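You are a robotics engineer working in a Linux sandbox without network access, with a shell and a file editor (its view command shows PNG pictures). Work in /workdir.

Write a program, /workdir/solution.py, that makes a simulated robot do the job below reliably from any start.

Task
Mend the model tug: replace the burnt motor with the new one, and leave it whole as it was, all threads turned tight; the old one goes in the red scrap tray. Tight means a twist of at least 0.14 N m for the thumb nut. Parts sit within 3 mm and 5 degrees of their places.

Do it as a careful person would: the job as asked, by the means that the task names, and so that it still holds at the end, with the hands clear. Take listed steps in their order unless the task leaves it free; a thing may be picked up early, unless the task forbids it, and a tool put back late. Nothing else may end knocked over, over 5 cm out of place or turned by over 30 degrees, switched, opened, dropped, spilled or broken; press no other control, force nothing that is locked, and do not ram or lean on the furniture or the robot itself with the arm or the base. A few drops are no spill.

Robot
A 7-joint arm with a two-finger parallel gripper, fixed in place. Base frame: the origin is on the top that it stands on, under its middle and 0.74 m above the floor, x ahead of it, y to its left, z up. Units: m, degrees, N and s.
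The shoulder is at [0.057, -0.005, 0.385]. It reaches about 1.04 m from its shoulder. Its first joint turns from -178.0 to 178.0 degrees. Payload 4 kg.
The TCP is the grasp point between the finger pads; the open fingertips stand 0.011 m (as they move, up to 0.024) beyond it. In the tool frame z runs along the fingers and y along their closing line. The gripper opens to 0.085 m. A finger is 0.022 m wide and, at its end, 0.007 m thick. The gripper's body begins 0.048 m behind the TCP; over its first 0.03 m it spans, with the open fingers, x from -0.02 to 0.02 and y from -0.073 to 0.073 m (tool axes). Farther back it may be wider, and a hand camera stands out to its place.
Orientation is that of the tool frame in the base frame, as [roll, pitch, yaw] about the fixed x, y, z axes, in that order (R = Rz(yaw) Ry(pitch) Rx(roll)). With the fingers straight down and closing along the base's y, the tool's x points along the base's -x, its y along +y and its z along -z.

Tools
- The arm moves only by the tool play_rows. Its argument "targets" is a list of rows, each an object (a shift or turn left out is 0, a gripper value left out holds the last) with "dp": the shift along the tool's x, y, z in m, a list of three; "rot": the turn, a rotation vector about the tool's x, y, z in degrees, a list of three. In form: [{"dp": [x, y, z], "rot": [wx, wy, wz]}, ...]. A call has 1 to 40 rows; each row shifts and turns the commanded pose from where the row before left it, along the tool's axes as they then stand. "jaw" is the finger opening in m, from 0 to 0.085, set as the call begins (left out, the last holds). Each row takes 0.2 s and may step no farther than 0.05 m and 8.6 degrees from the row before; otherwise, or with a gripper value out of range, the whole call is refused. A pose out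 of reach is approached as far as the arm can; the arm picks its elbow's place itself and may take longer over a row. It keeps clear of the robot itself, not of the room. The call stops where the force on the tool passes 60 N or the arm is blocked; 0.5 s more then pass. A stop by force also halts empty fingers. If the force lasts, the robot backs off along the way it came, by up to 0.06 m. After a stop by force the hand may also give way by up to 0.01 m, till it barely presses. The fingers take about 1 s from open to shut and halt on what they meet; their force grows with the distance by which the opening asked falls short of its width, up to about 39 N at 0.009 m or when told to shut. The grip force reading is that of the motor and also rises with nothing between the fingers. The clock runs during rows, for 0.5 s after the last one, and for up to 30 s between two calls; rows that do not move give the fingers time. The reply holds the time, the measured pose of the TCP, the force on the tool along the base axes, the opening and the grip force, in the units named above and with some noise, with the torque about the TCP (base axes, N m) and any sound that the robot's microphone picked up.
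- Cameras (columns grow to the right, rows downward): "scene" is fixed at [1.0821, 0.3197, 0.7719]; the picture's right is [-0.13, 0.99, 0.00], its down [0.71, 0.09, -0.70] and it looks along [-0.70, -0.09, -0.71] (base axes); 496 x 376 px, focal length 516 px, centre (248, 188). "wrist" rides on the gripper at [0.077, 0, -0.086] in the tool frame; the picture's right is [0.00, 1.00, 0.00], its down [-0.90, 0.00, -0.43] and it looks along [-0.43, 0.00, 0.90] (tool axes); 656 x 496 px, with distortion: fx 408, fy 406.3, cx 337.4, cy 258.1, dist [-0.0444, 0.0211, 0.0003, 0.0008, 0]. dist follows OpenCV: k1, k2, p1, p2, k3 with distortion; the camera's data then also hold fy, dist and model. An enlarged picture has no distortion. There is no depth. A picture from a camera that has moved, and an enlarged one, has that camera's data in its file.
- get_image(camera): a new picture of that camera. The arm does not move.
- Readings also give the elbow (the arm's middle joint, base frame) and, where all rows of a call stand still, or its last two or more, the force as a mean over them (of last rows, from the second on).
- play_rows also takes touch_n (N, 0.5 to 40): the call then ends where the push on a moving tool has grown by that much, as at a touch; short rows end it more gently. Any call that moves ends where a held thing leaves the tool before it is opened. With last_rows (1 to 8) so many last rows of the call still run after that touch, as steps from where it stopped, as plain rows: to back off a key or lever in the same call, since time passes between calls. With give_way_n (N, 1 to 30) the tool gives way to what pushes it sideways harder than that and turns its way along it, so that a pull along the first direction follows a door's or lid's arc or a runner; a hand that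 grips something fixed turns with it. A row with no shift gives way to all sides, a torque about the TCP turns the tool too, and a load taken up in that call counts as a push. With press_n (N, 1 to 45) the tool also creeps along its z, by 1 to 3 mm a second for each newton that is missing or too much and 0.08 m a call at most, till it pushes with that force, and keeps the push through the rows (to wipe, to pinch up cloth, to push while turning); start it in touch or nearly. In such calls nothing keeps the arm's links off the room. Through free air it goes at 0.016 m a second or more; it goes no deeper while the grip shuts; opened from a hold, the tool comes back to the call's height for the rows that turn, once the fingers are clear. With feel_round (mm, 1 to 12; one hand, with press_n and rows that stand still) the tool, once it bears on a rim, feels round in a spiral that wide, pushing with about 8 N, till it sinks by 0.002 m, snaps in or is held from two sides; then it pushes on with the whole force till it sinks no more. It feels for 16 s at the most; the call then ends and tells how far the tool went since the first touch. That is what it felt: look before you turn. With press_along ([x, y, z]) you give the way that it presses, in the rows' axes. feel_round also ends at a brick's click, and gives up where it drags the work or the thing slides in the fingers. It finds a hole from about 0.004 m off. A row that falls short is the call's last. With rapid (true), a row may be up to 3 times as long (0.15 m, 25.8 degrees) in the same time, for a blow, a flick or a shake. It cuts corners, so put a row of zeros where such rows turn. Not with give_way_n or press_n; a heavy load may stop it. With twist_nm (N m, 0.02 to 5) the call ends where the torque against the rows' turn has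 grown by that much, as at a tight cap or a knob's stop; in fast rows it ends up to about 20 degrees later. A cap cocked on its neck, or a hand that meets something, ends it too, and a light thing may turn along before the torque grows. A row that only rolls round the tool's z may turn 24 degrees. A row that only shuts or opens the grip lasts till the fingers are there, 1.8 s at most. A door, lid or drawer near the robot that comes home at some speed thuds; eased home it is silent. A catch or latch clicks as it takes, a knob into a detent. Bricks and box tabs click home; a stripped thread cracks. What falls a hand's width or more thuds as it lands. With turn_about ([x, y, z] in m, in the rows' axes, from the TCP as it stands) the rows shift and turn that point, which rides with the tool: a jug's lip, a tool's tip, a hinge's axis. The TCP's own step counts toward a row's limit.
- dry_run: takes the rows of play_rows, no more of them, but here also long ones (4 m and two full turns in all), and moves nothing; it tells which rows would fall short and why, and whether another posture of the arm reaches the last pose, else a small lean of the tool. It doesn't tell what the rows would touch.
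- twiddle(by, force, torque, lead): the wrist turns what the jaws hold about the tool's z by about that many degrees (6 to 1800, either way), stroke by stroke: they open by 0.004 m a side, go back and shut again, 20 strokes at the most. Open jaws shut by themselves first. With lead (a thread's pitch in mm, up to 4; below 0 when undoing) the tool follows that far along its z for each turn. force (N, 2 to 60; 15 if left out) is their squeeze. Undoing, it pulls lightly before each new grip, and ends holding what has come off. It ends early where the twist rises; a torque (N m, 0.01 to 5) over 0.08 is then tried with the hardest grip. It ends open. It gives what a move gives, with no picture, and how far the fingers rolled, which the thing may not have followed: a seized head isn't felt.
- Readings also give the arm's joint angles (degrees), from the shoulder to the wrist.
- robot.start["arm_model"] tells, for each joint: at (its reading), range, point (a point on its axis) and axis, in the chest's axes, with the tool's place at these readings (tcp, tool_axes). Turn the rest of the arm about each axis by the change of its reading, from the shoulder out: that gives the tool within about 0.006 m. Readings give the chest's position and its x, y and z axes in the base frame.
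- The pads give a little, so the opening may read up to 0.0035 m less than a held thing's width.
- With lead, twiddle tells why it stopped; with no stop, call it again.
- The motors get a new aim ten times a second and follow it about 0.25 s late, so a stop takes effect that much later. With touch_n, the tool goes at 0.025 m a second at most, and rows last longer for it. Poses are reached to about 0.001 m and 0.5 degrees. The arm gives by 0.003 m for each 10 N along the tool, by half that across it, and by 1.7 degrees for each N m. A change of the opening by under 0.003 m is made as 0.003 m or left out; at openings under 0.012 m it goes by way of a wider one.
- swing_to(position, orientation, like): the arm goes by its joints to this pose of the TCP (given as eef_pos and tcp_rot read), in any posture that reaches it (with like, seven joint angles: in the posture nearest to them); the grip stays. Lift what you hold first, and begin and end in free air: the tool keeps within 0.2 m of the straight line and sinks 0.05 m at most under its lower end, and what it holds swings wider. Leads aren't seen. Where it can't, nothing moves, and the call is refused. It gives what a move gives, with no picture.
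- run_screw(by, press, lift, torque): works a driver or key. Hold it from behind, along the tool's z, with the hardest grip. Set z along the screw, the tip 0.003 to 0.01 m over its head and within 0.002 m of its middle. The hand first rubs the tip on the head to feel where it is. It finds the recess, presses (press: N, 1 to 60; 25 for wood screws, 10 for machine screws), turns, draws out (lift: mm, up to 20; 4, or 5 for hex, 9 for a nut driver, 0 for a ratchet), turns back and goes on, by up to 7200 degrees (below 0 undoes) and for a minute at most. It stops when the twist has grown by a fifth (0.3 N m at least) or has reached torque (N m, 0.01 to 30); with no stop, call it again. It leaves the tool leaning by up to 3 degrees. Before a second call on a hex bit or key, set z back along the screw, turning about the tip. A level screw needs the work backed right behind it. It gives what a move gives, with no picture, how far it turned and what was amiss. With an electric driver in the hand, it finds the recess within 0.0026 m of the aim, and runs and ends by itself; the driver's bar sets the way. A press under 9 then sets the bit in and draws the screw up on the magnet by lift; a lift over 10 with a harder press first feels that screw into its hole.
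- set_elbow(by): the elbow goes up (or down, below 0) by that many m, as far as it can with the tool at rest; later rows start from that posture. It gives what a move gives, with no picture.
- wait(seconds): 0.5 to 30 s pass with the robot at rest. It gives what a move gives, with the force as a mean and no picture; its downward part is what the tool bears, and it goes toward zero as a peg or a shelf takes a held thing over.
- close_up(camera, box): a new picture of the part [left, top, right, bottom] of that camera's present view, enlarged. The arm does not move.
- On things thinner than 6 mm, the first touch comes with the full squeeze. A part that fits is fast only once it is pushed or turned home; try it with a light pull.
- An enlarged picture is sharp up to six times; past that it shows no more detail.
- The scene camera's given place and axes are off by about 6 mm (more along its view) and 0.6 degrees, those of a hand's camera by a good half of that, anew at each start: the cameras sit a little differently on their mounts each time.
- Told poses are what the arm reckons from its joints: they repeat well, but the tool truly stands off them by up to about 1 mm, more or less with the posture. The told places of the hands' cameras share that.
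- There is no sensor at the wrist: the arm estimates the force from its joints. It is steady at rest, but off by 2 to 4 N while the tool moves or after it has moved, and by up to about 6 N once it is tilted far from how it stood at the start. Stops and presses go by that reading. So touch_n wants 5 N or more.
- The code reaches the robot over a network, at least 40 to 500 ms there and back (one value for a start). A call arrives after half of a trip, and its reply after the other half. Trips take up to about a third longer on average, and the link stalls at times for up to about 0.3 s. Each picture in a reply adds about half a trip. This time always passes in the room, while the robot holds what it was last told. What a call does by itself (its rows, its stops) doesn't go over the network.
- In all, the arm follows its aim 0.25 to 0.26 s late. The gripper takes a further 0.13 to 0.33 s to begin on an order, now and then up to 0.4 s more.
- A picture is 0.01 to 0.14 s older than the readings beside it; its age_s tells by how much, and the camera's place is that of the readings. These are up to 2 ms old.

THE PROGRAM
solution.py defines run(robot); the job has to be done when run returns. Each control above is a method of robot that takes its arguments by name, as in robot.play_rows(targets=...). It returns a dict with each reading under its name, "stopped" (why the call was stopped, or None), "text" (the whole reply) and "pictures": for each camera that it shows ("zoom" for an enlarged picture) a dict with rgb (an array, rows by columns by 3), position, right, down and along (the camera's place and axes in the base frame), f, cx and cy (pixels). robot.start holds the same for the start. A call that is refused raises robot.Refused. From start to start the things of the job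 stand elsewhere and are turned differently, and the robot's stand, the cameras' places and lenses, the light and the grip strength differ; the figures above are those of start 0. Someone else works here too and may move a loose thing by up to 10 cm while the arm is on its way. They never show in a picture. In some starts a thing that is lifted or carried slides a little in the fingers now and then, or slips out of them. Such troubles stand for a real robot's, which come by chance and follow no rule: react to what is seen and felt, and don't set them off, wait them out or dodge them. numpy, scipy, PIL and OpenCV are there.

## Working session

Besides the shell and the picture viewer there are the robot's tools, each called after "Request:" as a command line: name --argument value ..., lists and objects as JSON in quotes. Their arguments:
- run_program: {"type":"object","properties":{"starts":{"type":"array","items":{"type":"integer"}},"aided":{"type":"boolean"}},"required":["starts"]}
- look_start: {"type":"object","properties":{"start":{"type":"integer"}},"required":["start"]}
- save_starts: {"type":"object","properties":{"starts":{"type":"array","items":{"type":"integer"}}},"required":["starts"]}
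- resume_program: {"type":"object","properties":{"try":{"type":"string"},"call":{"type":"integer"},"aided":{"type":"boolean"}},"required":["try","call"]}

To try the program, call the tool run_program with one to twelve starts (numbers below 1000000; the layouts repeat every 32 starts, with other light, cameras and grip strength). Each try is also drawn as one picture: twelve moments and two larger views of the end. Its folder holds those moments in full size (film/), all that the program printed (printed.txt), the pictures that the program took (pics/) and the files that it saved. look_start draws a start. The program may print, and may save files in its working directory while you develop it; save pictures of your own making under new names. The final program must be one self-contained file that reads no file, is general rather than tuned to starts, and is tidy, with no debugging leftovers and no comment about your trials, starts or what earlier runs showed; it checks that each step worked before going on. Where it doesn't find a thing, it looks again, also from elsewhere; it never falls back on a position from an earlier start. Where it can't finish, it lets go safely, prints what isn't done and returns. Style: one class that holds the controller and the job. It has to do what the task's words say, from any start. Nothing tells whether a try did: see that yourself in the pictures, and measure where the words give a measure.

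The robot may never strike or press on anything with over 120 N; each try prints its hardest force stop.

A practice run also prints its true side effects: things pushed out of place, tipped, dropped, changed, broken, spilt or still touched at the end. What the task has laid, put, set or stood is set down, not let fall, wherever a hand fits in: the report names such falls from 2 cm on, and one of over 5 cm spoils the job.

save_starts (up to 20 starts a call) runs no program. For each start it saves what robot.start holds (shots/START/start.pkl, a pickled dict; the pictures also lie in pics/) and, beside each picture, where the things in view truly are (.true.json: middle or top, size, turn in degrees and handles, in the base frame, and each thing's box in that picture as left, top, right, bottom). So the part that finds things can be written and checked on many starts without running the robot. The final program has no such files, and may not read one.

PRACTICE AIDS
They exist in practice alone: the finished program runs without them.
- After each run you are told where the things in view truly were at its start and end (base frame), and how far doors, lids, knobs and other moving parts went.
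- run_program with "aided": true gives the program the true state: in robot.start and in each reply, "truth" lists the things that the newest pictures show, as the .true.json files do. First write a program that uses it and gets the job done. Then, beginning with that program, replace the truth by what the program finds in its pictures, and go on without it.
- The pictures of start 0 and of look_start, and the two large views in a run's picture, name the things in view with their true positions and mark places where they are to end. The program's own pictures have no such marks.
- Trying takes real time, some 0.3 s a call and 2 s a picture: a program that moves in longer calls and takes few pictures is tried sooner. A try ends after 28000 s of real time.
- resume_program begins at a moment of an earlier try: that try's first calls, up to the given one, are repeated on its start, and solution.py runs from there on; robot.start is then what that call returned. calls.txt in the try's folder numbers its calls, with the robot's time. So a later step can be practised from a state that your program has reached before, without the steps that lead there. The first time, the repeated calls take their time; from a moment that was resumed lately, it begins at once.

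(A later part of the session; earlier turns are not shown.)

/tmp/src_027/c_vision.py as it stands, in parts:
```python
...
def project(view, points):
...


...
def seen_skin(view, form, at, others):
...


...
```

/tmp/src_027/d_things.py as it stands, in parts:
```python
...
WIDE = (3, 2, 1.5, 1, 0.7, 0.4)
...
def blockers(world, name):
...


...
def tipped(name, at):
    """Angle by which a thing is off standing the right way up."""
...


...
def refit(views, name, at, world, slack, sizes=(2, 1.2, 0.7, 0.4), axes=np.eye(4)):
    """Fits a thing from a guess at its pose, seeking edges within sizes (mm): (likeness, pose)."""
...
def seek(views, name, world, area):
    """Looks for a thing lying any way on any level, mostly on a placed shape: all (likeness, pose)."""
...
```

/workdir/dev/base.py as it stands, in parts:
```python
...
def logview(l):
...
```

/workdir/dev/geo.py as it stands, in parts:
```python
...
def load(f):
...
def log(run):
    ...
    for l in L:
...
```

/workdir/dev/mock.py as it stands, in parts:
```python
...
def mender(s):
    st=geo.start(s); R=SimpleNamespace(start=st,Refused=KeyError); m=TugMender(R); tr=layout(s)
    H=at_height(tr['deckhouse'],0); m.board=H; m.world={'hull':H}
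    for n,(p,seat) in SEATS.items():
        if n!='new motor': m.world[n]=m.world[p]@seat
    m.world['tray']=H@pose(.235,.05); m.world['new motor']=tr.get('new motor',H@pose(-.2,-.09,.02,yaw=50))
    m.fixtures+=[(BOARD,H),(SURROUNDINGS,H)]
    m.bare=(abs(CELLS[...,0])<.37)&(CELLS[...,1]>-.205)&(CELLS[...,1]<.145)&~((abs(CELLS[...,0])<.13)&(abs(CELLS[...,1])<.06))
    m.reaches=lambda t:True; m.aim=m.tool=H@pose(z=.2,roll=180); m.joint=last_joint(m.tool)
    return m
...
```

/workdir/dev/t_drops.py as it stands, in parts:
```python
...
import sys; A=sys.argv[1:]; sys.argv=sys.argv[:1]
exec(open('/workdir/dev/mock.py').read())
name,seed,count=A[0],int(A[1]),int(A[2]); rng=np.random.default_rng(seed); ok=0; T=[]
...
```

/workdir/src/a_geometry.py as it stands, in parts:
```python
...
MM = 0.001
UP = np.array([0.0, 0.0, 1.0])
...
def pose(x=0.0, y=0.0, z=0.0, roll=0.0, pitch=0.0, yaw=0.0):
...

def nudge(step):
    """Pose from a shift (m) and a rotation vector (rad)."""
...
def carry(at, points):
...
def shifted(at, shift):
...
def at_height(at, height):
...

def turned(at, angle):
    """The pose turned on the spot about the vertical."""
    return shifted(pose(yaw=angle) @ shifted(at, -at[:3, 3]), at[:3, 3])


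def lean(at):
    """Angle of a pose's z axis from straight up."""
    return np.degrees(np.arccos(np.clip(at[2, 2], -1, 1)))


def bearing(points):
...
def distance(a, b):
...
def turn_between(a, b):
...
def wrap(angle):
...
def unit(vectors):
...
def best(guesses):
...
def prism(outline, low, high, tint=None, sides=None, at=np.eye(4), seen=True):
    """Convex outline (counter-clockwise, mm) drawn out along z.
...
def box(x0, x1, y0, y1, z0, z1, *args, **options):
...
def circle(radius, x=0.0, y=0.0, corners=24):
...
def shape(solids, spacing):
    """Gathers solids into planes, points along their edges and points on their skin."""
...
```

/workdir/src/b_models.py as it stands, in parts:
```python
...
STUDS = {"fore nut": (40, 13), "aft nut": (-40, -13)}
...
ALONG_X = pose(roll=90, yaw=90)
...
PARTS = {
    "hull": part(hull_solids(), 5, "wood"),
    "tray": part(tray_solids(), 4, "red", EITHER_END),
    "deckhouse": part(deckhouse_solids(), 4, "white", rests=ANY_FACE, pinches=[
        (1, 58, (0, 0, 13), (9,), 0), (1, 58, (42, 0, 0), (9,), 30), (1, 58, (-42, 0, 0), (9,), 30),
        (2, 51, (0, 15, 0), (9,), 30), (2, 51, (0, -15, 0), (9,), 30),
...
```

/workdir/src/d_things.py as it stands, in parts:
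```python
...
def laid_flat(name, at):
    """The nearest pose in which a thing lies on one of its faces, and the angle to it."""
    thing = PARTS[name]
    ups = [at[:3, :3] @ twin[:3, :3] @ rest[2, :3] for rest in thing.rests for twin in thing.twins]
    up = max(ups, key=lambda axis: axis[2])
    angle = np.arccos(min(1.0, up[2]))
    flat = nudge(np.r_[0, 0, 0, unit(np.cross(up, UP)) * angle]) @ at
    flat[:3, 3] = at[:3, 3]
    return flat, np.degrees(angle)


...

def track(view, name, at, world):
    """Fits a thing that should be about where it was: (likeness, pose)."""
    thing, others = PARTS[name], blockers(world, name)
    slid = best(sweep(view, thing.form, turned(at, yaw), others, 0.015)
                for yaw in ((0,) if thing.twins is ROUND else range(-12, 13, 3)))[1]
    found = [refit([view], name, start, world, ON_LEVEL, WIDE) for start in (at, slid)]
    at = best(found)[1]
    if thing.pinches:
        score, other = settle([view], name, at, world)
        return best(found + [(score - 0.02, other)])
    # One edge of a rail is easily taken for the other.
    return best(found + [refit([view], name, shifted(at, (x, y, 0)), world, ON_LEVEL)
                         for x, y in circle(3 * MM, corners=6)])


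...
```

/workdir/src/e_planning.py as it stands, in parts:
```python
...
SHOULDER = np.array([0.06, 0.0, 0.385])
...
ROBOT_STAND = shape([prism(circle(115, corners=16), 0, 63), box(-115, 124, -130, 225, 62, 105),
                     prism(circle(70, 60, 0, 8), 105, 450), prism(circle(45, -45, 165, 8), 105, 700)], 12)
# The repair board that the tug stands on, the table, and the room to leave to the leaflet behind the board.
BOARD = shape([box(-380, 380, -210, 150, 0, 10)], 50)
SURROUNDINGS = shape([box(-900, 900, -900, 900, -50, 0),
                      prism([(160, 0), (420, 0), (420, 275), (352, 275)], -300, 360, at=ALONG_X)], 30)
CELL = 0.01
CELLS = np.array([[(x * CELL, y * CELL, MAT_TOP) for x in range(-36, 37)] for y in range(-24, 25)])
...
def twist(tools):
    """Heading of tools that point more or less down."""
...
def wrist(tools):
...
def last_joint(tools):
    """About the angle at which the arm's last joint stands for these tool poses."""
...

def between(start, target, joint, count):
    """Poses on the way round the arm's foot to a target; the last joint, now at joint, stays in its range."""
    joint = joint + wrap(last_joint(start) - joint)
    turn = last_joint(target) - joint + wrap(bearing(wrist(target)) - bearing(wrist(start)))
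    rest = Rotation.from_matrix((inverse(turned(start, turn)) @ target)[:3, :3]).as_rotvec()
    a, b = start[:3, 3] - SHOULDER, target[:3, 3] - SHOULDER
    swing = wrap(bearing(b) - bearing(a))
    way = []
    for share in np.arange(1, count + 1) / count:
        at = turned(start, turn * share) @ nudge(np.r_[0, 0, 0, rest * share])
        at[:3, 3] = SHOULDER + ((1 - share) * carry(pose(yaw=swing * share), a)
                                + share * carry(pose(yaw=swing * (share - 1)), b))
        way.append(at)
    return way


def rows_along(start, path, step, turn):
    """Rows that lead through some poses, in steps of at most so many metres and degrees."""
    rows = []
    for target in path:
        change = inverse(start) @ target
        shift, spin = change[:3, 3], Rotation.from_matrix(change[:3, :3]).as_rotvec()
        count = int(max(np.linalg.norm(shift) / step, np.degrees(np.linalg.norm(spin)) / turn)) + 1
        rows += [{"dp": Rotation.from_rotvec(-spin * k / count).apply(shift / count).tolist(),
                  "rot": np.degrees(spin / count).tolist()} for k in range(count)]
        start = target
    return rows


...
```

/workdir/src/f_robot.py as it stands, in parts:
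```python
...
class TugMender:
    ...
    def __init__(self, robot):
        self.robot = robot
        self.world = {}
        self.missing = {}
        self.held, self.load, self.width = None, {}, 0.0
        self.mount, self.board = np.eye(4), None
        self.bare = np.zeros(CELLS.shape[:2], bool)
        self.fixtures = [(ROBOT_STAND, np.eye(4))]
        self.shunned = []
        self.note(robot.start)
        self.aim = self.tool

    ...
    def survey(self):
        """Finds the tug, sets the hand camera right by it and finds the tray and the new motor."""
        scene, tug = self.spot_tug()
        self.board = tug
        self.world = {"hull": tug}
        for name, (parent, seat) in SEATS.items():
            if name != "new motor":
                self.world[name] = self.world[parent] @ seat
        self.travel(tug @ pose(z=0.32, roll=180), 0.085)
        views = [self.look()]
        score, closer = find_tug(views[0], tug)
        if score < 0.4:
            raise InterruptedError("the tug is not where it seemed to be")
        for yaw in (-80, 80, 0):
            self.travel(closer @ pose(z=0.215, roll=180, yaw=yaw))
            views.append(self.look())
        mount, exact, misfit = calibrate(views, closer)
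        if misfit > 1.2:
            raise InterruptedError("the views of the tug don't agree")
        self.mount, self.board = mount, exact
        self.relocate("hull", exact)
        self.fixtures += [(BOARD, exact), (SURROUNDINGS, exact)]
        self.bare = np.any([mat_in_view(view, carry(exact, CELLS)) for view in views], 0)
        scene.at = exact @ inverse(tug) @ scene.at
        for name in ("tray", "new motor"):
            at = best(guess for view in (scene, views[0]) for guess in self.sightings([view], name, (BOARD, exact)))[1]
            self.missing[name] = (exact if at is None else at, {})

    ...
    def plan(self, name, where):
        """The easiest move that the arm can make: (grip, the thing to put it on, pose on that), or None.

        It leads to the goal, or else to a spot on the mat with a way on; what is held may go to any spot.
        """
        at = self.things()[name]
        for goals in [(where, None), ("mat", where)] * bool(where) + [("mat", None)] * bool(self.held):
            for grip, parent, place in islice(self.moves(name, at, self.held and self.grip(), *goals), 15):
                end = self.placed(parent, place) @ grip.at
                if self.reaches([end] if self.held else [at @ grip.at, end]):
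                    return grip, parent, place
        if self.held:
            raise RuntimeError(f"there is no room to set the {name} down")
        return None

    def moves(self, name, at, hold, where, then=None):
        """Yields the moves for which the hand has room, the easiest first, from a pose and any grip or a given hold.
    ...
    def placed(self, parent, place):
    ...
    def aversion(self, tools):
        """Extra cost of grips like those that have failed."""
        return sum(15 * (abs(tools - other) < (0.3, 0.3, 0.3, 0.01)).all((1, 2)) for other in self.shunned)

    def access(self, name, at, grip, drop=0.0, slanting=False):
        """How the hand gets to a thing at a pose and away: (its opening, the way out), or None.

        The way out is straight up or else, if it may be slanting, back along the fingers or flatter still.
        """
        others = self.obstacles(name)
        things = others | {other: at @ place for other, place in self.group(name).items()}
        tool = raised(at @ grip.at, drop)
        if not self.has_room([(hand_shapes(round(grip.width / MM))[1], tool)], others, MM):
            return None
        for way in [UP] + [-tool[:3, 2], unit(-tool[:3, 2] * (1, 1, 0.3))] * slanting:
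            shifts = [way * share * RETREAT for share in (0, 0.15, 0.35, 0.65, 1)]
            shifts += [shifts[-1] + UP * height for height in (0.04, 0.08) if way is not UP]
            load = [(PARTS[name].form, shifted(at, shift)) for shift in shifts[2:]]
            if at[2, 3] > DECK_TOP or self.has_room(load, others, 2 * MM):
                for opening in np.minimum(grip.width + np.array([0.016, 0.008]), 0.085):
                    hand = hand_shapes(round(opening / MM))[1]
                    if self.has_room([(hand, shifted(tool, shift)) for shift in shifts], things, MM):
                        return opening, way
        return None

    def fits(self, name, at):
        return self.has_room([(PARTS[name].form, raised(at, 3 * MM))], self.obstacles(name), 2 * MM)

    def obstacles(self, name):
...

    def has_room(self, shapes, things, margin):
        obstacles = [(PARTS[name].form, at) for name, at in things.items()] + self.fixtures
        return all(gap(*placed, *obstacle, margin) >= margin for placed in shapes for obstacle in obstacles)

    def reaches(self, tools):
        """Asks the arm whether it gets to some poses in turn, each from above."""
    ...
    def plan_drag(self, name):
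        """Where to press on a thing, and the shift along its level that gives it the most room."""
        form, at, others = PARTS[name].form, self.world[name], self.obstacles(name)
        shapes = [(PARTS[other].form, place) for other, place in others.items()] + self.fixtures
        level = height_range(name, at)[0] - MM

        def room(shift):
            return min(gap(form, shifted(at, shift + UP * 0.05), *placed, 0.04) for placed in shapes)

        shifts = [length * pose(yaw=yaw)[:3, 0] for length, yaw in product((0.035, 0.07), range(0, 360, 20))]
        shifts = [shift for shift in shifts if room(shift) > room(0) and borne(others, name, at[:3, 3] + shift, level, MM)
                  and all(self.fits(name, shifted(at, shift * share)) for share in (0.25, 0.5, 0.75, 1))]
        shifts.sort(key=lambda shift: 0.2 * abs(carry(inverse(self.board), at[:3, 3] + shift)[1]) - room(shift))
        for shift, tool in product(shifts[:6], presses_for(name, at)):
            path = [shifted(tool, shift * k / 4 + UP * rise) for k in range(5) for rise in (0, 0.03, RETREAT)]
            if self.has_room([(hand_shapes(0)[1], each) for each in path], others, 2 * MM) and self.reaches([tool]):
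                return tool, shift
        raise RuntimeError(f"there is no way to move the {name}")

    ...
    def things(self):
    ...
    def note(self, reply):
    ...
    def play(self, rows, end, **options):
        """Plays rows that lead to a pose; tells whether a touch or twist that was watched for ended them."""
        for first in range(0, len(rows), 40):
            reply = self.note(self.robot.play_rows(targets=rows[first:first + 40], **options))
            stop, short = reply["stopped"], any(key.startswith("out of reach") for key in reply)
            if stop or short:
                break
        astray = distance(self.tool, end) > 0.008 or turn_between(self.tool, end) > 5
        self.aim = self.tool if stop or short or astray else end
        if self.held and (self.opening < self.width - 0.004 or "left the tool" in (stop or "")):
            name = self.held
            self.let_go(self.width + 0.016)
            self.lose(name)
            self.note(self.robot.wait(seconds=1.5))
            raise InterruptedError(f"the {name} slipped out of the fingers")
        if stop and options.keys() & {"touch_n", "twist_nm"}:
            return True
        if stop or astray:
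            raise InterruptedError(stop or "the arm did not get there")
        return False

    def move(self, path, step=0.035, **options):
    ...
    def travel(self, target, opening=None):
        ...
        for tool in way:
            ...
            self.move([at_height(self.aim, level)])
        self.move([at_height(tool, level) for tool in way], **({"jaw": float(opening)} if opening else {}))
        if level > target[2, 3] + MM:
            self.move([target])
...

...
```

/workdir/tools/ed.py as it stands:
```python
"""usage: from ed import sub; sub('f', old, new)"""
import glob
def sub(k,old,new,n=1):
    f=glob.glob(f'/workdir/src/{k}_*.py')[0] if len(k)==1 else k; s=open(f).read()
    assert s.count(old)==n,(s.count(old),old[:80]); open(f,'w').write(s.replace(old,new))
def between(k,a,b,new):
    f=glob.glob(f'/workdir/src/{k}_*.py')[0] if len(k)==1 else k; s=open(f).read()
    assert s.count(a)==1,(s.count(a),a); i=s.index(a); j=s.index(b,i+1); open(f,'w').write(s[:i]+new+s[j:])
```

```bash
cd /workdir && cat > /tmp/t5.py <<'E'
exec(open('/workdir/dev/base.py').read())
import re
rows=[]
for run in sorted(glob.glob('runs/02[3678]_start*'))[int(sys.argv[1])::2]:
    L=geo.log(run[5:])
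    for i,l in enumerate(L):
        if not l.get('truth') or l['board'] is None or 'dist' not in l['pic']: continue
        v=None
        for name in STUDS:
            if name not in l['things'] or distance(l['things'][name],pose(*l['p']))>0.075 or 'hull' not in l['things']: continue
            v=v or logview(l); W=v.things
            tr=[a for n,a in v.truth.items() if 'nut' in n and distance(a,W[name])<0.005]
            if not tr or tipped(name,W[name])>5: continue
            s,a=refit([v],name,W[name],W,(1,1,1,0,0,0))
            sk=seen_skin(v,NUT.form,a,blockers(W,name)); sk=sk[NUT.form.outward[sk,2]>0.9]
            if len(sk)<5: continue
            u,w=np.round(project(v,carry(a,NUT.form.skin[sk]))).astype(int).T; c=np.median(v.rgb[w,u],0)
            rows.append((s,run[5:],i,name,c,np.exp(v.mat)-6))
pickle.dump(rows,open(f'/tmp/nut{sys.argv[1]}.pkl','wb'))
E
export OMP_NUM_THREADS=1 OPENBLAS_NUM_THREADS=1; python /tmp/t5.py 0 & python /tmp/t5.py 1; wait
python - <<'E'
import pickle,numpy as np
R=pickle.load(open('/tmp/nut0.pkl','rb'))+pickle.load(open('/tmp/nut1.pkl','rb')); R.sort(key=lambda r:r[0])
print(len(R),np.percentile([r[0] for r in R],[0,1,5,50]).round(2))
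for r in R[:12]: print('%.2f'%r[0],*r[1:4],r[4].round(),r[5].round())
print('brightest'); 
for r in sorted(R,key=lambda r:-r[4][2])[:8]: print('%.2f'%r[0],*r[1:4],r[4].round(),r[5].round())
import sys; sys.path.insert(0,'dev'); import geo
im=geo.log('028_start5')[94]['pic']['rgb']; print(im[157:160,430], im[168,418])
E
```

```text
1141 [0.31 0.56 0.62 0.78]
0.31 028_start1 23 fore nut [90. 68. 25.] [66. 86. 67.]
0.34 027_start3 19 fore nut [97. 77. 37.] [ 73. 107.  99.]
0.34 026_start99 23 fore nut [120.  99.  47.] [61. 87. 76.]
0.40 027_start0 37 aft nut [205. 159.  72.] [ 90. 116.  96.]
0.46 027_start2 27 fore nut [158. 125.  57.] [ 86. 117. 106.]
0.50 027_start2 74 fore nut [39. 27.  9.] [ 81. 110.  99.]
0.51 027_start0 102 aft nut [145. 110.  53.] [ 84. 109.  90.]
0.53 028_start1 40 fore nut [68. 47. 16.] [72. 96. 76.]
0.54 027_start2 73 fore nut [156. 122.  56.] [ 89. 121. 109.]
0.56 028_start5 17 fore nut [58. 40. 12.] [62. 84. 70.]
0.56 027_start2 30 fore nut [171. 133.  61.] [ 95. 129. 117.]
0.56 027_start2 28 fore nut [46. 33. 12.] [ 91. 124. 112.]
brightest
0.73 028_start4 51 aft nut [254. 254. 193.] [ 73. 106.  97.]
0.86 023_start106 40 fore nut [230. 208. 128.] [71. 98. 84.]
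0.75 026_start68 36 aft nut [217. 195. 118.] [61. 83. 69.]
0.81 028_start3 24 fore nut [221. 195. 117.] [ 82. 119. 109.]
0.98 028_start4 38 fore nut [227. 205. 112.] [ 72. 104.  95.]
0.82 026_start36 34 aft nut [246. 209. 111.] [ 92. 128. 109.]
0.82 028_start3 58 aft nut [200. 182.  96.] [ 79. 117. 107.]
0.79 027_start4 25 aft nut [202. 176.  92.] [ 79. 115. 105.]
[[226 222 218]
 [226 223 218]
 [233 226 219]] [225 221 216]
```

```bash
cd /workdir && PYTHONPATH=tools python - <<'E'
from ed import *
# between
between('e','def between(','def rows_along(','''def between(start, target, joint, count):
    """Poses on the way round the arm's foot to a target; the last joint, now at joint, stays in its range."""
    joint = joint + wrap(last_joint(start) - joint)
    turn = last_joint(target) - joint + wrap(bearing(wrist(target)) - bearing(wrist(start)))
    a, b = shifted(start, -SHOULDER), shifted(target, -SHOULDER)
    swing = wrap(bearing(b[:3, 3]) - bearing(a[:3, 3]))
    way = []
    for share in np.arange(1, count + 1) / count:
        mixed = (1 - share) * pose(yaw=swing * share) @ a + share * pose(yaw=swing * (share - 1)) @ b
        at = leant(-UP, unit(mixed[:3, 2])) @ pose(roll=180, yaw=twist(start) + turn * share)
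        way.append(shifted(at, SHOULDER + mixed[:3, 3]))
    return way


def alike(tools, other):
    return (abs(tools - other) < (0.3, 0.3, 0.3, 0.01)).all((-2, -1))


''')
sub('a','''def lean(at):''','''def leant(old, new):
    """The least turn that takes one direction to another."""
    return nudge(np.r_[0, 0, 0, unit(np.cross(old, new)) * np.arccos(np.clip(old @ new, -1, 1))])


def lean(at):''')
sub('d','''    angle = np.arccos(min(1.0, up[2]))
    flat = nudge(np.r_[0, 0, 0, unit(np.cross(up, UP)) * angle]) @ at
    flat[:3, 3] = at[:3, 3]
    return flat, np.degrees(angle)
''','''    return spun(at, leant(up, UP)), lean(leant(up, UP))
''')
sub('a','''def turned(at, angle):
    """The pose turned on the spot about the vertical."""
    return shifted(pose(yaw=angle) @ shifted(at, -at[:3, 3]), at[:3, 3])
''','''def spun(at, turn):
    """The pose turned on the spot, about the fixed axes."""
    return shifted(turn @ shifted(at, -at[:3, 3]), at[:3, 3])


def turned(at, angle):
    return spun(at, pose(yaw=angle))
''')
# A
sub('e','''SURROUNDINGS = shape([box(-900, 900, -900, 900, -50, 0),
                      prism([(160, 0), (420, 0), (420, 275), (352, 275)], -300, 360, at=ALONG_X)], 30)
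''','''TABLE = shape([box(-900, 900, -900, 900, -50, 0)], 100)
LEAFLET = shape([prism([(160, 0), (420, 0), (420, 275), (352, 275)], -300, 360, at=ALONG_X)], 30)
''')
sub('e','the room to leave to the leaflet behind the board','the room that the hand leaves to the leaflet')
sub('f','        self.fixtures = [(ROBOT_STAND, np.eye(4))]\n','        self.fixtures, self.keep_out = [(ROBOT_STAND, np.eye(4))], []\n')
sub('f','        self.fixtures += [(BOARD, exact), (SURROUNDINGS, exact)]\n','        self.fixtures += [(BOARD, exact), (TABLE, exact)]\n        self.keep_out = [(LEAFLET, exact)]\n')
sub('f','''    def has_room(self, shapes, things, margin):
        obstacles = [(PARTS[name].form, at) for name, at in things.items()] + self.fixtures
''','''    def has_room(self, shapes, things, margin, wary=True):
        obstacles = [(PARTS[name].form, at) for name, at in things.items()] + self.fixtures + self.keep_out * wary
''')
sub('f','self.has_room(load, others, 2 * MM):','self.has_room(load, others, 2 * MM, wary=False):')
sub('f','self.obstacles(name), 2 * MM)\n','self.obstacles(name), 2 * MM, wary=False)\n')
sub('f','for other, place in others.items()] + self.fixtures\n','for other, place in others.items()] + self.fixtures + self.keep_out\n')
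sub('dev/mock.py','m.fixtures+=[(BOARD,H),(SURROUNDINGS,H)]','m.fixtures+=[(BOARD,H),(TABLE,H)]; m.keep_out=[(LEAFLET,H)]')
sub('dev/t_seek.py','SURROUNDINGS','TABLE')
# C
sub('f','''        at = self.things()[name]
        for goals in [(where, None), ("mat", where)] * bool(where) + [("mat", None)] * bool(self.held):
            for grip, parent, place in islice(self.moves(name, at, self.held and self.grip(), *goals), 15):
                end = self.placed(parent, place) @ grip.at
                if self.reaches([end] if self.held else [at @ grip.at, end]):
                    return grip, parent, place
''','''        at, too_far = self.things()[name], []
        for goals in [(where, None), ("mat", where)] * bool(where) + [("mat", None)] * bool(self.held):
            for grip, parent, place in islice(self.moves(name, at, self.held and self.grip(), *goals), 150):
                tools = [at @ grip.at] * (not self.held) + [self.placed(parent, place) @ grip.at]
                if not any(alike(tool, other) for tool in tools for other in too_far):
                    if self.reaches(tools):
                        return grip, parent, place
                    too_far.append(tools[-1] if self.reaches(tools[:1]) else tools[0])
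''')
sub('f','15 * (abs(tools - other) < (0.3, 0.3, 0.3, 0.01)).all((1, 2))','15 * alike(tools, other)')
# D
sub('f','''        astray = distance(self.tool, end) > 0.008 or turn_between(self.tool, end) > 5
        self.aim = self.tool if stop or short or astray else end
''','''        astray = distance(self.tool, end) > 0.008 or turn_between(self.tool, end) > 5
        if astray and not (stop or short):
            self.note(self.robot.swing_to(position=reply["eef_pos"], orientation=reply["tcp_rot"],
                                          like=reply["joint angles"]))
        self.aim = self.tool if stop or short or astray else end
''')
sub('f','''        self.move([at_height(tool, level) for tool in way], **({"jaw": float(opening)} if opening else {}))
''','''        for stage in np.array_split(way, min(len(way), 1 + int(lean(inverse(self.aim) @ target) / 25))):
            self.move([at_height(tool, level) for tool in stage], **({"jaw": float(opening)} if opening else {}))
            if lean(self.aim) < 155 or self.reply["elbow"][2] < 0.5:
                self.note(self.robot.set_elbow(by=0.3))
''')
# B
sub('d','''def track(view, name''','''def shake(views, name, score, at, world):
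    """Fits a thing that may lean on something from tilted guesses, as long as these do better: (likeness, pose)."""
    for _ in range(4):
        ray = unit(at[:3, 3] - views[0].at[:3, 3])
        starts = [shifted(spun(at, leant(UP, unit(np.r_[side, 1]))), ray * depth)
                  for side, depth in product(circle(0.35, corners=6), (-0.01, 0.01))]
        other = best(refit(views, name, start, world, (8, 8, 8, 15, 15, 15), (6, 4) + WIDE) for start in starts)
        if other[0] < score + 0.08:
            break
        score, at = other[0] - 0.07, other[1]
    return score, at


def track(view, name''')
E
cat > /tmp/t6.py <<'E'
exec(open('/workdir/dev/base.py').read())
def show(g,B): d=inverse(B)@g[1]; return '%.2f(%.0f %.0f %.0f|%.0f)'%(g[0],*d[:3,3]*1000,lean(d))
for run,pairs,name in [('028_start3',[(79,80),(82,83),(86,87),(89,90)],'clamp')]:
  L=geo.log(run)
  for idx in pairs:
    V=[logview(L[i]) for i in idx]; W={k:v for k,v in V[0].things.items() if k!=name}; B=V[0].board
    g=best(seek(V,name,W,(BOARD,B))+seek(V[::-1],name,W,(BOARD,B))); t=time.time(); h=shake(V,name,*g,W)
    print(run,idx,show(g,B),show(h,B),'%.1fs'%(time.time()-t),'truth',carry(inverse(B),V[0].truth[name][:3,3])*1000)
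E
python /tmp/t6.py
```

```text
028_start3 (79, 80) 0.44(-20 -80 103|11) 0.78(-22 -83 92|18) 1.4s truth [-22.12 -82.34  92.  ]
028_start3 (82, 83) 0.42(-21 -80 102|3) 0.79(-22 -82 91|18) 1.4s truth [-22.12 -82.34  92.  ]
028_start3 (86, 87) 0.47(-19 -80 105|8) 0.78(-21 -83 92|19) 1.4s truth [-22.12 -82.34  92.  ]
028_start3 (89, 90) 0.48(-20 -81 103|8) 0.73(-21 -83 92|19) 1.3s truth [-22.12 -82.34  92.  ]
```

```bash
cd /workdir && wc -l src/* && cat tools/build.sh && cat src/a*.py src/b*.py
```

```text
  239 src/a_geometry.py
  142 src/b_models.py
  276 src/c_vision.py
  159 src/d_things.py
  169 src/e_planning.py
  758 src/f_robot.py
 1743 total
#!/bin/sh
# build.sh [dev [scenario.py]]
cd /workdir && cat src/[a-f]_*.py > solution.py
if [ "$1" = dev ]; then cat dev/debug.py $2 >> solution.py; fi
python -m py_compile solution.py && rm -rf __pycache__
"""Replaces the burnt motor of the model tug and closes the tug again.

Every thing is modelled as a few convex prisms.  The same models serve to find
and measure things in the pictures and to plan grips that touch nothing else.
Poses are 4 x 4 matrices in metres; the shapes are written down in millimetres.
"""
from functools import cache
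from itertools import islice, product
from types import SimpleNamespace

import cv2
import numpy as np
from numpy.linalg import inv as inverse
from scipy.optimize import least_squares
from scipy.spatial.transform import Rotation

MM = 0.001
UP = np.array([0.0, 0.0, 1.0])

# For each tint: log(red / green) and log(blue / green) against the mat's, their tolerance, the range of
# log brightness against the mat's, and the way in RGB in which it stands out from what is around it.
TINTS = {
    "mat": (0.0, 0.0, 0.10, -1.2, 0.8, (0, 0, 0)),
    "white": (0.29, 0.07, 0.11, -0.75, 3.0, (1, 1, 2)),
    "steel": (0.29, 0.07, 0.14, -5.0, 3.0, (0, 0, 0)),
    "dark": (0.35, 0.06, 0.16, -5.0, -0.35, (-1, -1, -1)),
    "wood": (0.47, -0.13, 0.13, -1.2, 0.8, (0, 0, 0)),
    "brown": (0.62, -0.03, 0.16, -1.8, 0.4, (0, 0, 0)),
    "brass": (0.46, -0.54, 0.19, -1.3, 3.0, (1, 0, -1)),
    "polished": (0.40, -0.54, 0.35, -2.5, 3.0, (0, 0, 0)),
    "blue": (-0.10, 0.45, 0.17, -1.5, 1.0, (-1, 0, 1)),
    "red": (0.90, 0.09, 0.22, -1.8, 0.6, (1, -1, 0)),
}


# ---------------------------------------------------------------- poses

def pose(x=0.0, y=0.0, z=0.0, roll=0.0, pitch=0.0, yaw=0.0):
    result = np.eye(4)
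    result[:3, :3] = Rotation.from_euler("xyz", [roll, pitch, yaw], degrees=True).as_matrix()
    result[:3, 3] = x, y, z
    return result


def nudge(step):
    """Pose from a shift (m) and a rotation vector (rad)."""
    result = np.eye(4)
    result[:3, :3] = cv2.Rodrigues(np.array(step[3:], float))[0]
    result[:3, 3] = step[:3]
    return result


def carry(at, points):
    return points @ at[:3, :3].T + at[:3, 3]


def shifted(at, shift):
    result = at.copy()
    result[:3, 3] += shift
    return result


def raised(at, height):
    return shifted(at, UP * height)


def at_height(at, height):
    return raised(at, height - at[2, 3])


def spun(at, turn):
    """The pose turned on the spot, about the fixed axes."""
    return shifted(turn @ shifted(at, -at[:3, 3]), at[:3, 3])


def turned(at, angle):
    return spun(at, pose(yaw=angle))


def leant(old, new):
    """The least turn that takes one direction to another."""
    return nudge(np.r_[0, 0, 0, unit(np.cross(old, new)) * np.arccos(np.clip(old @ new, -1, 1))])


def lean(at):
    """Angle of a pose's z axis from straight up."""
    return np.degrees(np.arccos(np.clip(at[2, 2], -1, 1)))


def bearing(points):
    return np.degrees(np.arctan2(points[..., 1], points[..., 0]))


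def distance(a, b):
    return np.linalg.norm(a[:3, 3] - b[:3, 3])


def turn_between(a, b):
    return np.degrees(Rotation.from_matrix(a[:3, :3].T @ b[:3, :3]).magnitude())


def wrap(angle):
    return (angle + 180.0) % 360.0 - 180.0


def unit(vectors):
    return vectors / (np.linalg.norm(vectors, axis=-1, keepdims=True) + 1e-12)


def ranked(guesses):
    """Some (likeness, pose) pairs, the best first."""
    return sorted(guesses, key=lambda guess: -guess[0])


def best(guesses):
    return (ranked(guesses) or [(0.0, None)])[0]


# ---------------------------------------------------------------- solids

def prism(outline, low, high, tint=None, sides=None, at=np.eye(4), seen=True):
    """Convex outline (counter-clockwise, mm) drawn out along z.

    tint is the colour of the two ends and sides that of the wall ("" where it
    mirrors its surroundings).  Unless seen, its edges are not looked for.
    """
    outline = np.array(outline, float) * MM
    count = len(outline)
    rings = [carry(at, np.c_[outline, np.full(count, z * MM)]) for z in (low, high)]
    up = at[:3, 2]
    walls = unit(np.cross(np.roll(rings[0], -1, 0) - rings[0], up))
    faces = [(np.array([rings[0][i - 1], rings[0][i], rings[1][i], rings[1][i - 1]]), walls[i - 1],
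              tint if sides is None else sides) for i in range(count)]
    bottom, top = (rings[0], -up, tint), (rings[1], up, tint)
    edges = []
    for i in range(count):
        edges += [(rings[0][i - 1], rings[0][i], faces[i], bottom), (rings[1][i - 1], rings[1][i], faces[i], top),
                  (rings[0][i - 1], rings[1][i - 1], faces[i], faces[i - 1])]
    return SimpleNamespace(edges=edges, faces=faces + [bottom, top], seen=seen, corners=np.vstack(rings))


def box(x0, x1, y0, y1, z0, z1, *args, **options):
    (x0, x1), (y0, y1) = sorted((x0, x1)), sorted((y0, y1))
    return prism([(x0, y0), (x1, y0), (x1, y1), (x0, y1)], z0, z1, *args, **options)


def circle(radius, x=0.0, y=0.0, corners=24):
    angles = np.arange(corners) * 2 * np.pi / corners
    return np.c_[x + radius * np.cos(angles), y + radius * np.sin(angles)]


def rod(a, b, radius, tint):
    a, b = np.array(a, float), np.array(b, float)
    at = pose(*a * MM, 0, 90, np.degrees(np.arctan2(b[1] - a[1], b[0] - a[0])))
    solid = prism(circle(radius, corners=14), 0, np.linalg.norm(b - a), tint, at=at)
    solid.edges = solid.edges[2::3]
    return solid


def spread(corners, normal, spacing):
    """Points that cover a convex face evenly."""
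    middle = corners.mean(0)
    u = unit(corners[1] - corners[0])
    axes = np.array([u, np.cross(normal, u)])
    flat = (corners - middle) @ axes.T
    lines = []
    for low, high in zip(flat.min(0), flat.max(0)):
        count = max(1, round((high - low) / spacing))
        lines.append(low + (np.arange(count) + 0.5) * (high - low) / count)
    grid = np.array(list(product(*lines)))
    inside = [cv2.pointPolygonTest(flat.astype(np.float32), tuple(p), False) >= 0 for p in grid]
    return middle + grid[inside] @ axes


def shape(solids, spacing):
    """Gathers solids into planes, points along their edges and points on their skin."""
    planes, first, rim, skin, outer = [], [], [], [], []
    for solid in solids:
        first.append(len(planes))
        planes += [np.r_[normal, -normal @ corners[0]] for corners, normal, _ in solid.faces]
        outer.append(solid.corners)
        for a, b, left, right in solid.edges:
            length = np.linalg.norm(b - a)
            count = max(1, round(length / (spacing * MM)))
            points = a + np.outer((np.arange(count) + 0.5) / count, b - a)
            outer.append(points)
            if solid.seen:
                weight = min(1.0, length / (spacing * MM))
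                keys = [TINTS[face[2]][5] if face[2] else (0, 0, 0) for face in (left, right)]
                rim += [np.r_[p, unit(b - a), left[1], right[1], weight, keys[0], keys[1]] for p in points]
        for corners, normal, tint in solid.faces:
            if tint:
                skin += [(p, normal, tint) for p in spread(corners, normal, 2 * spacing * MM)]
    rim = np.array(rim).reshape(-1, 19)
    outer = np.vstack(outer)
    return SimpleNamespace(
        planes=np.array(planes), first=np.array(first), outer=outer,
        low=outer.min(0), high=outer.max(0), corners=[solid.corners for solid in solids],
        rim=rim[:, :3], along=rim[:, 3:6], left=rim[:, 6:9], right=rim[:, 9:12], weight=rim[:, 12],
        left_key=rim[:, 13:16], right_key=rim[:, 16:19],
        sharp=(rim[:, 6:9] * rim[:, 9:12]).sum(1) < 0.85,
        skin=np.array([s[0] for s in skin]).reshape(-1, 3),
        outward=np.array([s[1] for s in skin]).reshape(-1, 3),
        tints=np.array([list(TINTS).index(s[2]) for s in skin], int))


def clearance(points, form, at):
    """Rough distance of each point from a shape; below zero inside it."""
    heights = carry(inverse(at), points) @ form.planes[:, :3].T + form.planes[:, 3]
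    return np.maximum.reduceat(heights, form.first, 1).min(1)


def hidden(points, eye, form, at, swell):
    """Tells for each point whether a shape, swollen by so much, hides it from the eye."""
    back = inverse(at)
    near = carry(back, points) @ form.planes[:, :3].T + form.planes[:, 3] - swell
    far = form.planes[:, :3] @ carry(back, eye) + form.planes[:, 3] - swell
    cross = near / np.where(near == far, 1e-12, near - far)
    enter = np.where(near > 0, np.where(far < 0, cross, 2.0), 0.0)
    leave = np.where((near <= 0) & (far > 0), cross, 1.0)
    return (np.maximum.reduceat(enter, form.first, 1)
            < np.minimum.reduceat(leave, form.first, 1)).any(1)


def gap(form, at, other, other_at, limit):
    """Rough distance between two shapes, where it is less than limit."""
    for a, a_at, b, b_at in ((form, at, other, other_at), (other, other_at, form, at)):
        points = carry(inverse(b_at) @ a_at, a.outer)
        near = points[((points > b.low - limit) & (points < b.high + limit)).all(1)]
        if len(near):
            limit = min(limit, clearance(near, b, np.eye(4)).min())
            if limit <= 0:
                break
    return limit


def resting(form, at, level):
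    """The pose moved up or down till the shape's lowest point is at a level."""
    return raised(at, level - carry(at, form.outer)[:, 2].min())


# ---------------------------------------------------------------- the things

MAT_TOP, DECK_TOP, TRAY_FLOOR = 0.010, 0.072, 0.014
STUDS = {"fore nut": (40, 13), "aft nut": (-40, -13)}
SIGNS = list(product((1, -1), repeat=2))
ALONG_X = pose(roll=90, yaw=90)


def hull_solids():
    """The hull on its stand; the origin is on the table under the motor, x points to the bow."""
    port = [(-145, 12), (-135, 32), (-110, 46), (-60, 53), (30, 53), (80, 43), (120, 24), (145, 3)]
    deck = [(x, -y) for x, y in port] + port[::-1]
    plain = {"seen": False}
    return ([prism(deck, 45, 71.9, "wood", "", **plain), prism(np.multiply(deck, 0.8), 20, 45, **plain),
             box(-88, 88, -42, 42, 10, 22, **plain), box(-59.4, 59.4, -25, 25, 72, 75, "white", ""),
             box(20.4, 23.4, -8, 8, 75, 87.5, **plain), box(-34, -21, -7, 7, 75, 79, **plain)]
            + [rod((*a, 72.1), (*b, 72.1), 1.9, "dark") for a, b in zip(deck, deck[1:] + deck[:1])]
            + [box(52 * s, 60 * s, 18 * t, 25.5 * t, 75, 82, **plain) for s, t in SIGNS]
            + [box(13 * s, 19 * s, 12.5 * t, 16.4 * t, 75, 86.5, **plain) for s, t in SIGNS]
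            + [prism(circle(3, x, y, 8), 75, 114, **plain) for x, y in STUDS.values()]
            + [prism(circle(3, x, y, 8), 72, 85, **plain) for x, y in ((113, 0), (-112, 16), (-112, -16))])


def deckhouse_solids(at=np.eye(4)):
    return [box(-63.4, 63.4, -28.9, 28.9, -25.5, 25, "white", at=at),
            prism(circle(9, -30, 0, 16), 25, 34.5, at=at), box(20, 48, -14, 14, 25, 32, at=at, seen=False)]


def wheelhouse_solids(at=np.eye(4)):
    return [box(-22.8, 22.8, -21.8, 21.8, 14.5, 17.2, "white", "", at=at),
            box(-19.5, 19.5, -19.5, 19.5, -17.5, 14.5, "brown", at=at),
            prism(circle(2.5, 8, 0, 8), 17.2, 22.5, at=at, seen=False)]


def funnel_solids(at=np.eye(4)):
    return [prism(circle(13.4), -20, 12.2, "", "brass", at=at), prism(circle(13.7), 12.2, 20, "", "dark", at=at),
            prism(circle(11.3), 0, 20.1, at=at)]


def motor_solids(cap, can, flats):
    section = np.delete(np.clip(circle(11.85), (-12, -9.8), (12, 9.8)), [5, 6, 7, 17, 18, 19], 0)
    return [prism(section, -20, 12.1, can, at=ALONG_X), prism(section, 12.1, 20, cap, at=ALONG_X),
            prism(circle(4.1, corners=14), -31, -24, "brass", at=ALONG_X),
            box(-19.9, 12, -6.1, 6.1, -9.9, 9.9, flats, "", seen=flats != can)]


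def tray_solids():
    corner = circle(8, 50.3, 35.5, 12)[:4]
    rim = list(np.r_[corner, corner[::-1] * (-1, 1), -corner, corner[::-1] * (1, -1)])
    return ([box(-55, 55, -40, 40, 10, 14, "red", seen=False)]
            + [box(55 * s, 58.5 * s, -38, 38, 14, 30, "red", seen=False) for s in (1, -1)]
            + [box(-53, 53, 40 * s, 43.5 * s, 14, 30, "red", seen=False) for s in (1, -1)]
            + [rod((*a, 29.6), (*b, 29.6), 2, "red") for a, b in zip(rim, rim[1:] + rim[:1])])


def tip_reach(opening):
    """How far the fingertips stand beyond the TCP; they swing forward as they shut."""
    return np.sqrt(0.0575 ** 2 - (opening / 2 - 0.0057) ** 2) - 0.033


@cache
def hand_shapes(opening_mm):
    """The fingers alone and the whole hand with its camera, in the tool frame."""
    w, tip = opening_mm / 2, tip_reach(opening_mm * MM) / MM
    fingers = []
    for at in (ALONG_X, pose(yaw=180) @ ALONG_X):
        fingers += [box(w, w + 7.3, tip - 38, tip, -11, 11, at=at),
                    prism([(w + 2, tip - 45), (w + 17, tip - 45), (w + 16, tip - 26), (w + 13, tip - 18),
                           (w + 2, tip - 18)], -8, 8, at=at),
                    prism([(w, tip - 58), (w + 31, tip - 58), (w + 31, tip - 47), (w + 15, tip - 38),
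                           (w, tip - 38)], -14, 14, at=at),
                    prism([(6, -95), (52, -95), (w + 33, tip - 56), (w + 27, tip - 48), (w, tip - 50)],
                          -20, 20, at=at)]
    body = [box(-20, 20, -30, 30, -70, -48), box(-38, 38, -43, 43, -160, -70), box(60, 102, -22, 22, -122, -78),
            box(-55, 86, -45, 45, -165, -120), box(-56, -30, -30, 30, -127, -88),
            prism(circle(48, corners=8), -360, -165)]
    return shape(fingers, 8), shape(fingers + body, 8)


def part(solids, spacing, cues, twins=(np.eye(4),), rests=((0, 0),), pinches=()):
    """A thing with the tints to seek it by, the turns that leave it alike and the ways it can lie.

    A pinch is the closing line (axis of the thing), the width there, the point between
    the pads, how far the fingertips may reach past that point (all mm) and its cost.
    """
    return SimpleNamespace(form=shape(solids, spacing), cues=cues.split(), pinches=pinches, twins=twins,
                           rests=[pose(0, 0, 0, *rest) for rest in rests])


def motor(cap, can, flats):
    return part(motor_solids(cap, can, flats), 2, cap + " brass", [pose(), pose(roll=180)],
                [(0, 0), (90, 0), (0, 90)],
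                [(1, 24, (0, 0, 0), (5, 2), 0), (0, 51, (-5.5, 0, 0), (5, 1), 20), (2, 20, (0, 0, 0), (5, 2), 30),
                 (1, 24, (13, 0, 0), (4,), 35), (1, 24, (-13, 0, 0), (4,), 35)])


ROUND = [pose(yaw=yaw) for yaw in range(0, 360, 15)]
EITHER_END = [pose(), pose(yaw=180)]
ANY_FACE = [(0, 0), (180, 0), (90, 0), (-90, 0), (0, 90), (0, -90)]
NUT = part([prism(circle(11), -2.7, 7, "polished"), prism(circle(6.75, corners=20), -7, -2.6, "polished"),
            prism(circle(3.85, corners=16), -7.1, 7.1)], 2, "brass", ROUND, [(0, 0), (0, 180), (0, 90), (0, 48)],
           [(1, 21, (0, 0, 2), (6, 3, 0), 0), (2, 14, (0, 0, 0), (5,), 60)])
PARTS = {
    "hull": part(hull_solids(), 5, "wood"),
    "tray": part(tray_solids(), 4, "red", EITHER_END),
    "deckhouse": part(deckhouse_solids(), 4, "white", rests=ANY_FACE, pinches=[
        (1, 58, (0, 0, 13), (9,), 0), (1, 58, (42, 0, 0), (9,), 30), (1, 58, (-42, 0, 0), (9,), 30),
        (2, 51, (0, 15, 0), (9,), 30), (2, 51, (0, -15, 0), (9,), 30),
        (2, 51, (-52, 0, 0), (6,), 40), (2, 51, (56, 0, 0), (6,), 40)]),
    "wheelhouse": part(wheelhouse_solids(), 3, "brown", rests=ANY_FACE, pinches=[
        (1, 44, (0, 0, 10), (8,), 0), (0, 46, (0, 0, 10), (8,), 0), (2, 40, (0, 0, 2.5), (8,), 30)]),
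    "funnel": part(funnel_solids(), 3, "brass", ROUND, [(0, 0), (0, 180), (0, 90)], [
        (1, 27, (0, 0, 4), (8, 4), 0), (1, 27, (0, 0, -6), (8, 4), 10)]),
    "clamp": part([box(-50, 50, -22, 22, -3.95, 3.95, "blue"),
                   *[prism(circle(3.6, x, y, 16), -4.05, 4.05) for x, y in STUDS.values()]], 3, "blue",
                  EITHER_END, [(0, 0), (180, 0), (90, 0), (0, 90)], [
        (1, 44, (0, 0, 0), (2.5,), 0), (1, 44, (25, 0, 0), (2.5,), 25), (1, 44, (-25, 0, 0), (2.5,), 25),
        (2, 8, (0, 0, 0), (5,), 30)]),
    "fore nut": NUT,
    "aft nut": NUT,
    "burnt motor": motor("dark", "dark", "dark"),
    "new motor": motor("white", "", "steel"),
}

# Where each part belongs, on what.
SEATS = {
    "deckhouse": ("hull", pose(z=0.0975)),
    "wheelhouse": ("deckhouse", pose(x=0.034, z=0.043)),
    "funnel": ("deckhouse", pose(x=-0.030, z=0.0455)),
    "clamp": ("hull", pose(z=0.099)),
    "burnt motor": ("hull", pose(z=0.085)),
    "new motor": ("hull", pose(z=0.085)),
    **{nut: ("hull", pose(x * MM, y * MM, 0.110)) for nut, (x, y) in STUDS.items()},
}


def whole_tug(spacing, *more):
    house = SEATS["deckhouse"][1]
    return shape(hull_solids() + deckhouse_solids(house) + wheelhouse_solids(house @ SEATS["wheelhouse"][1])
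                 + funnel_solids(house @ SEATS["funnel"][1]) + list(more), spacing)
```

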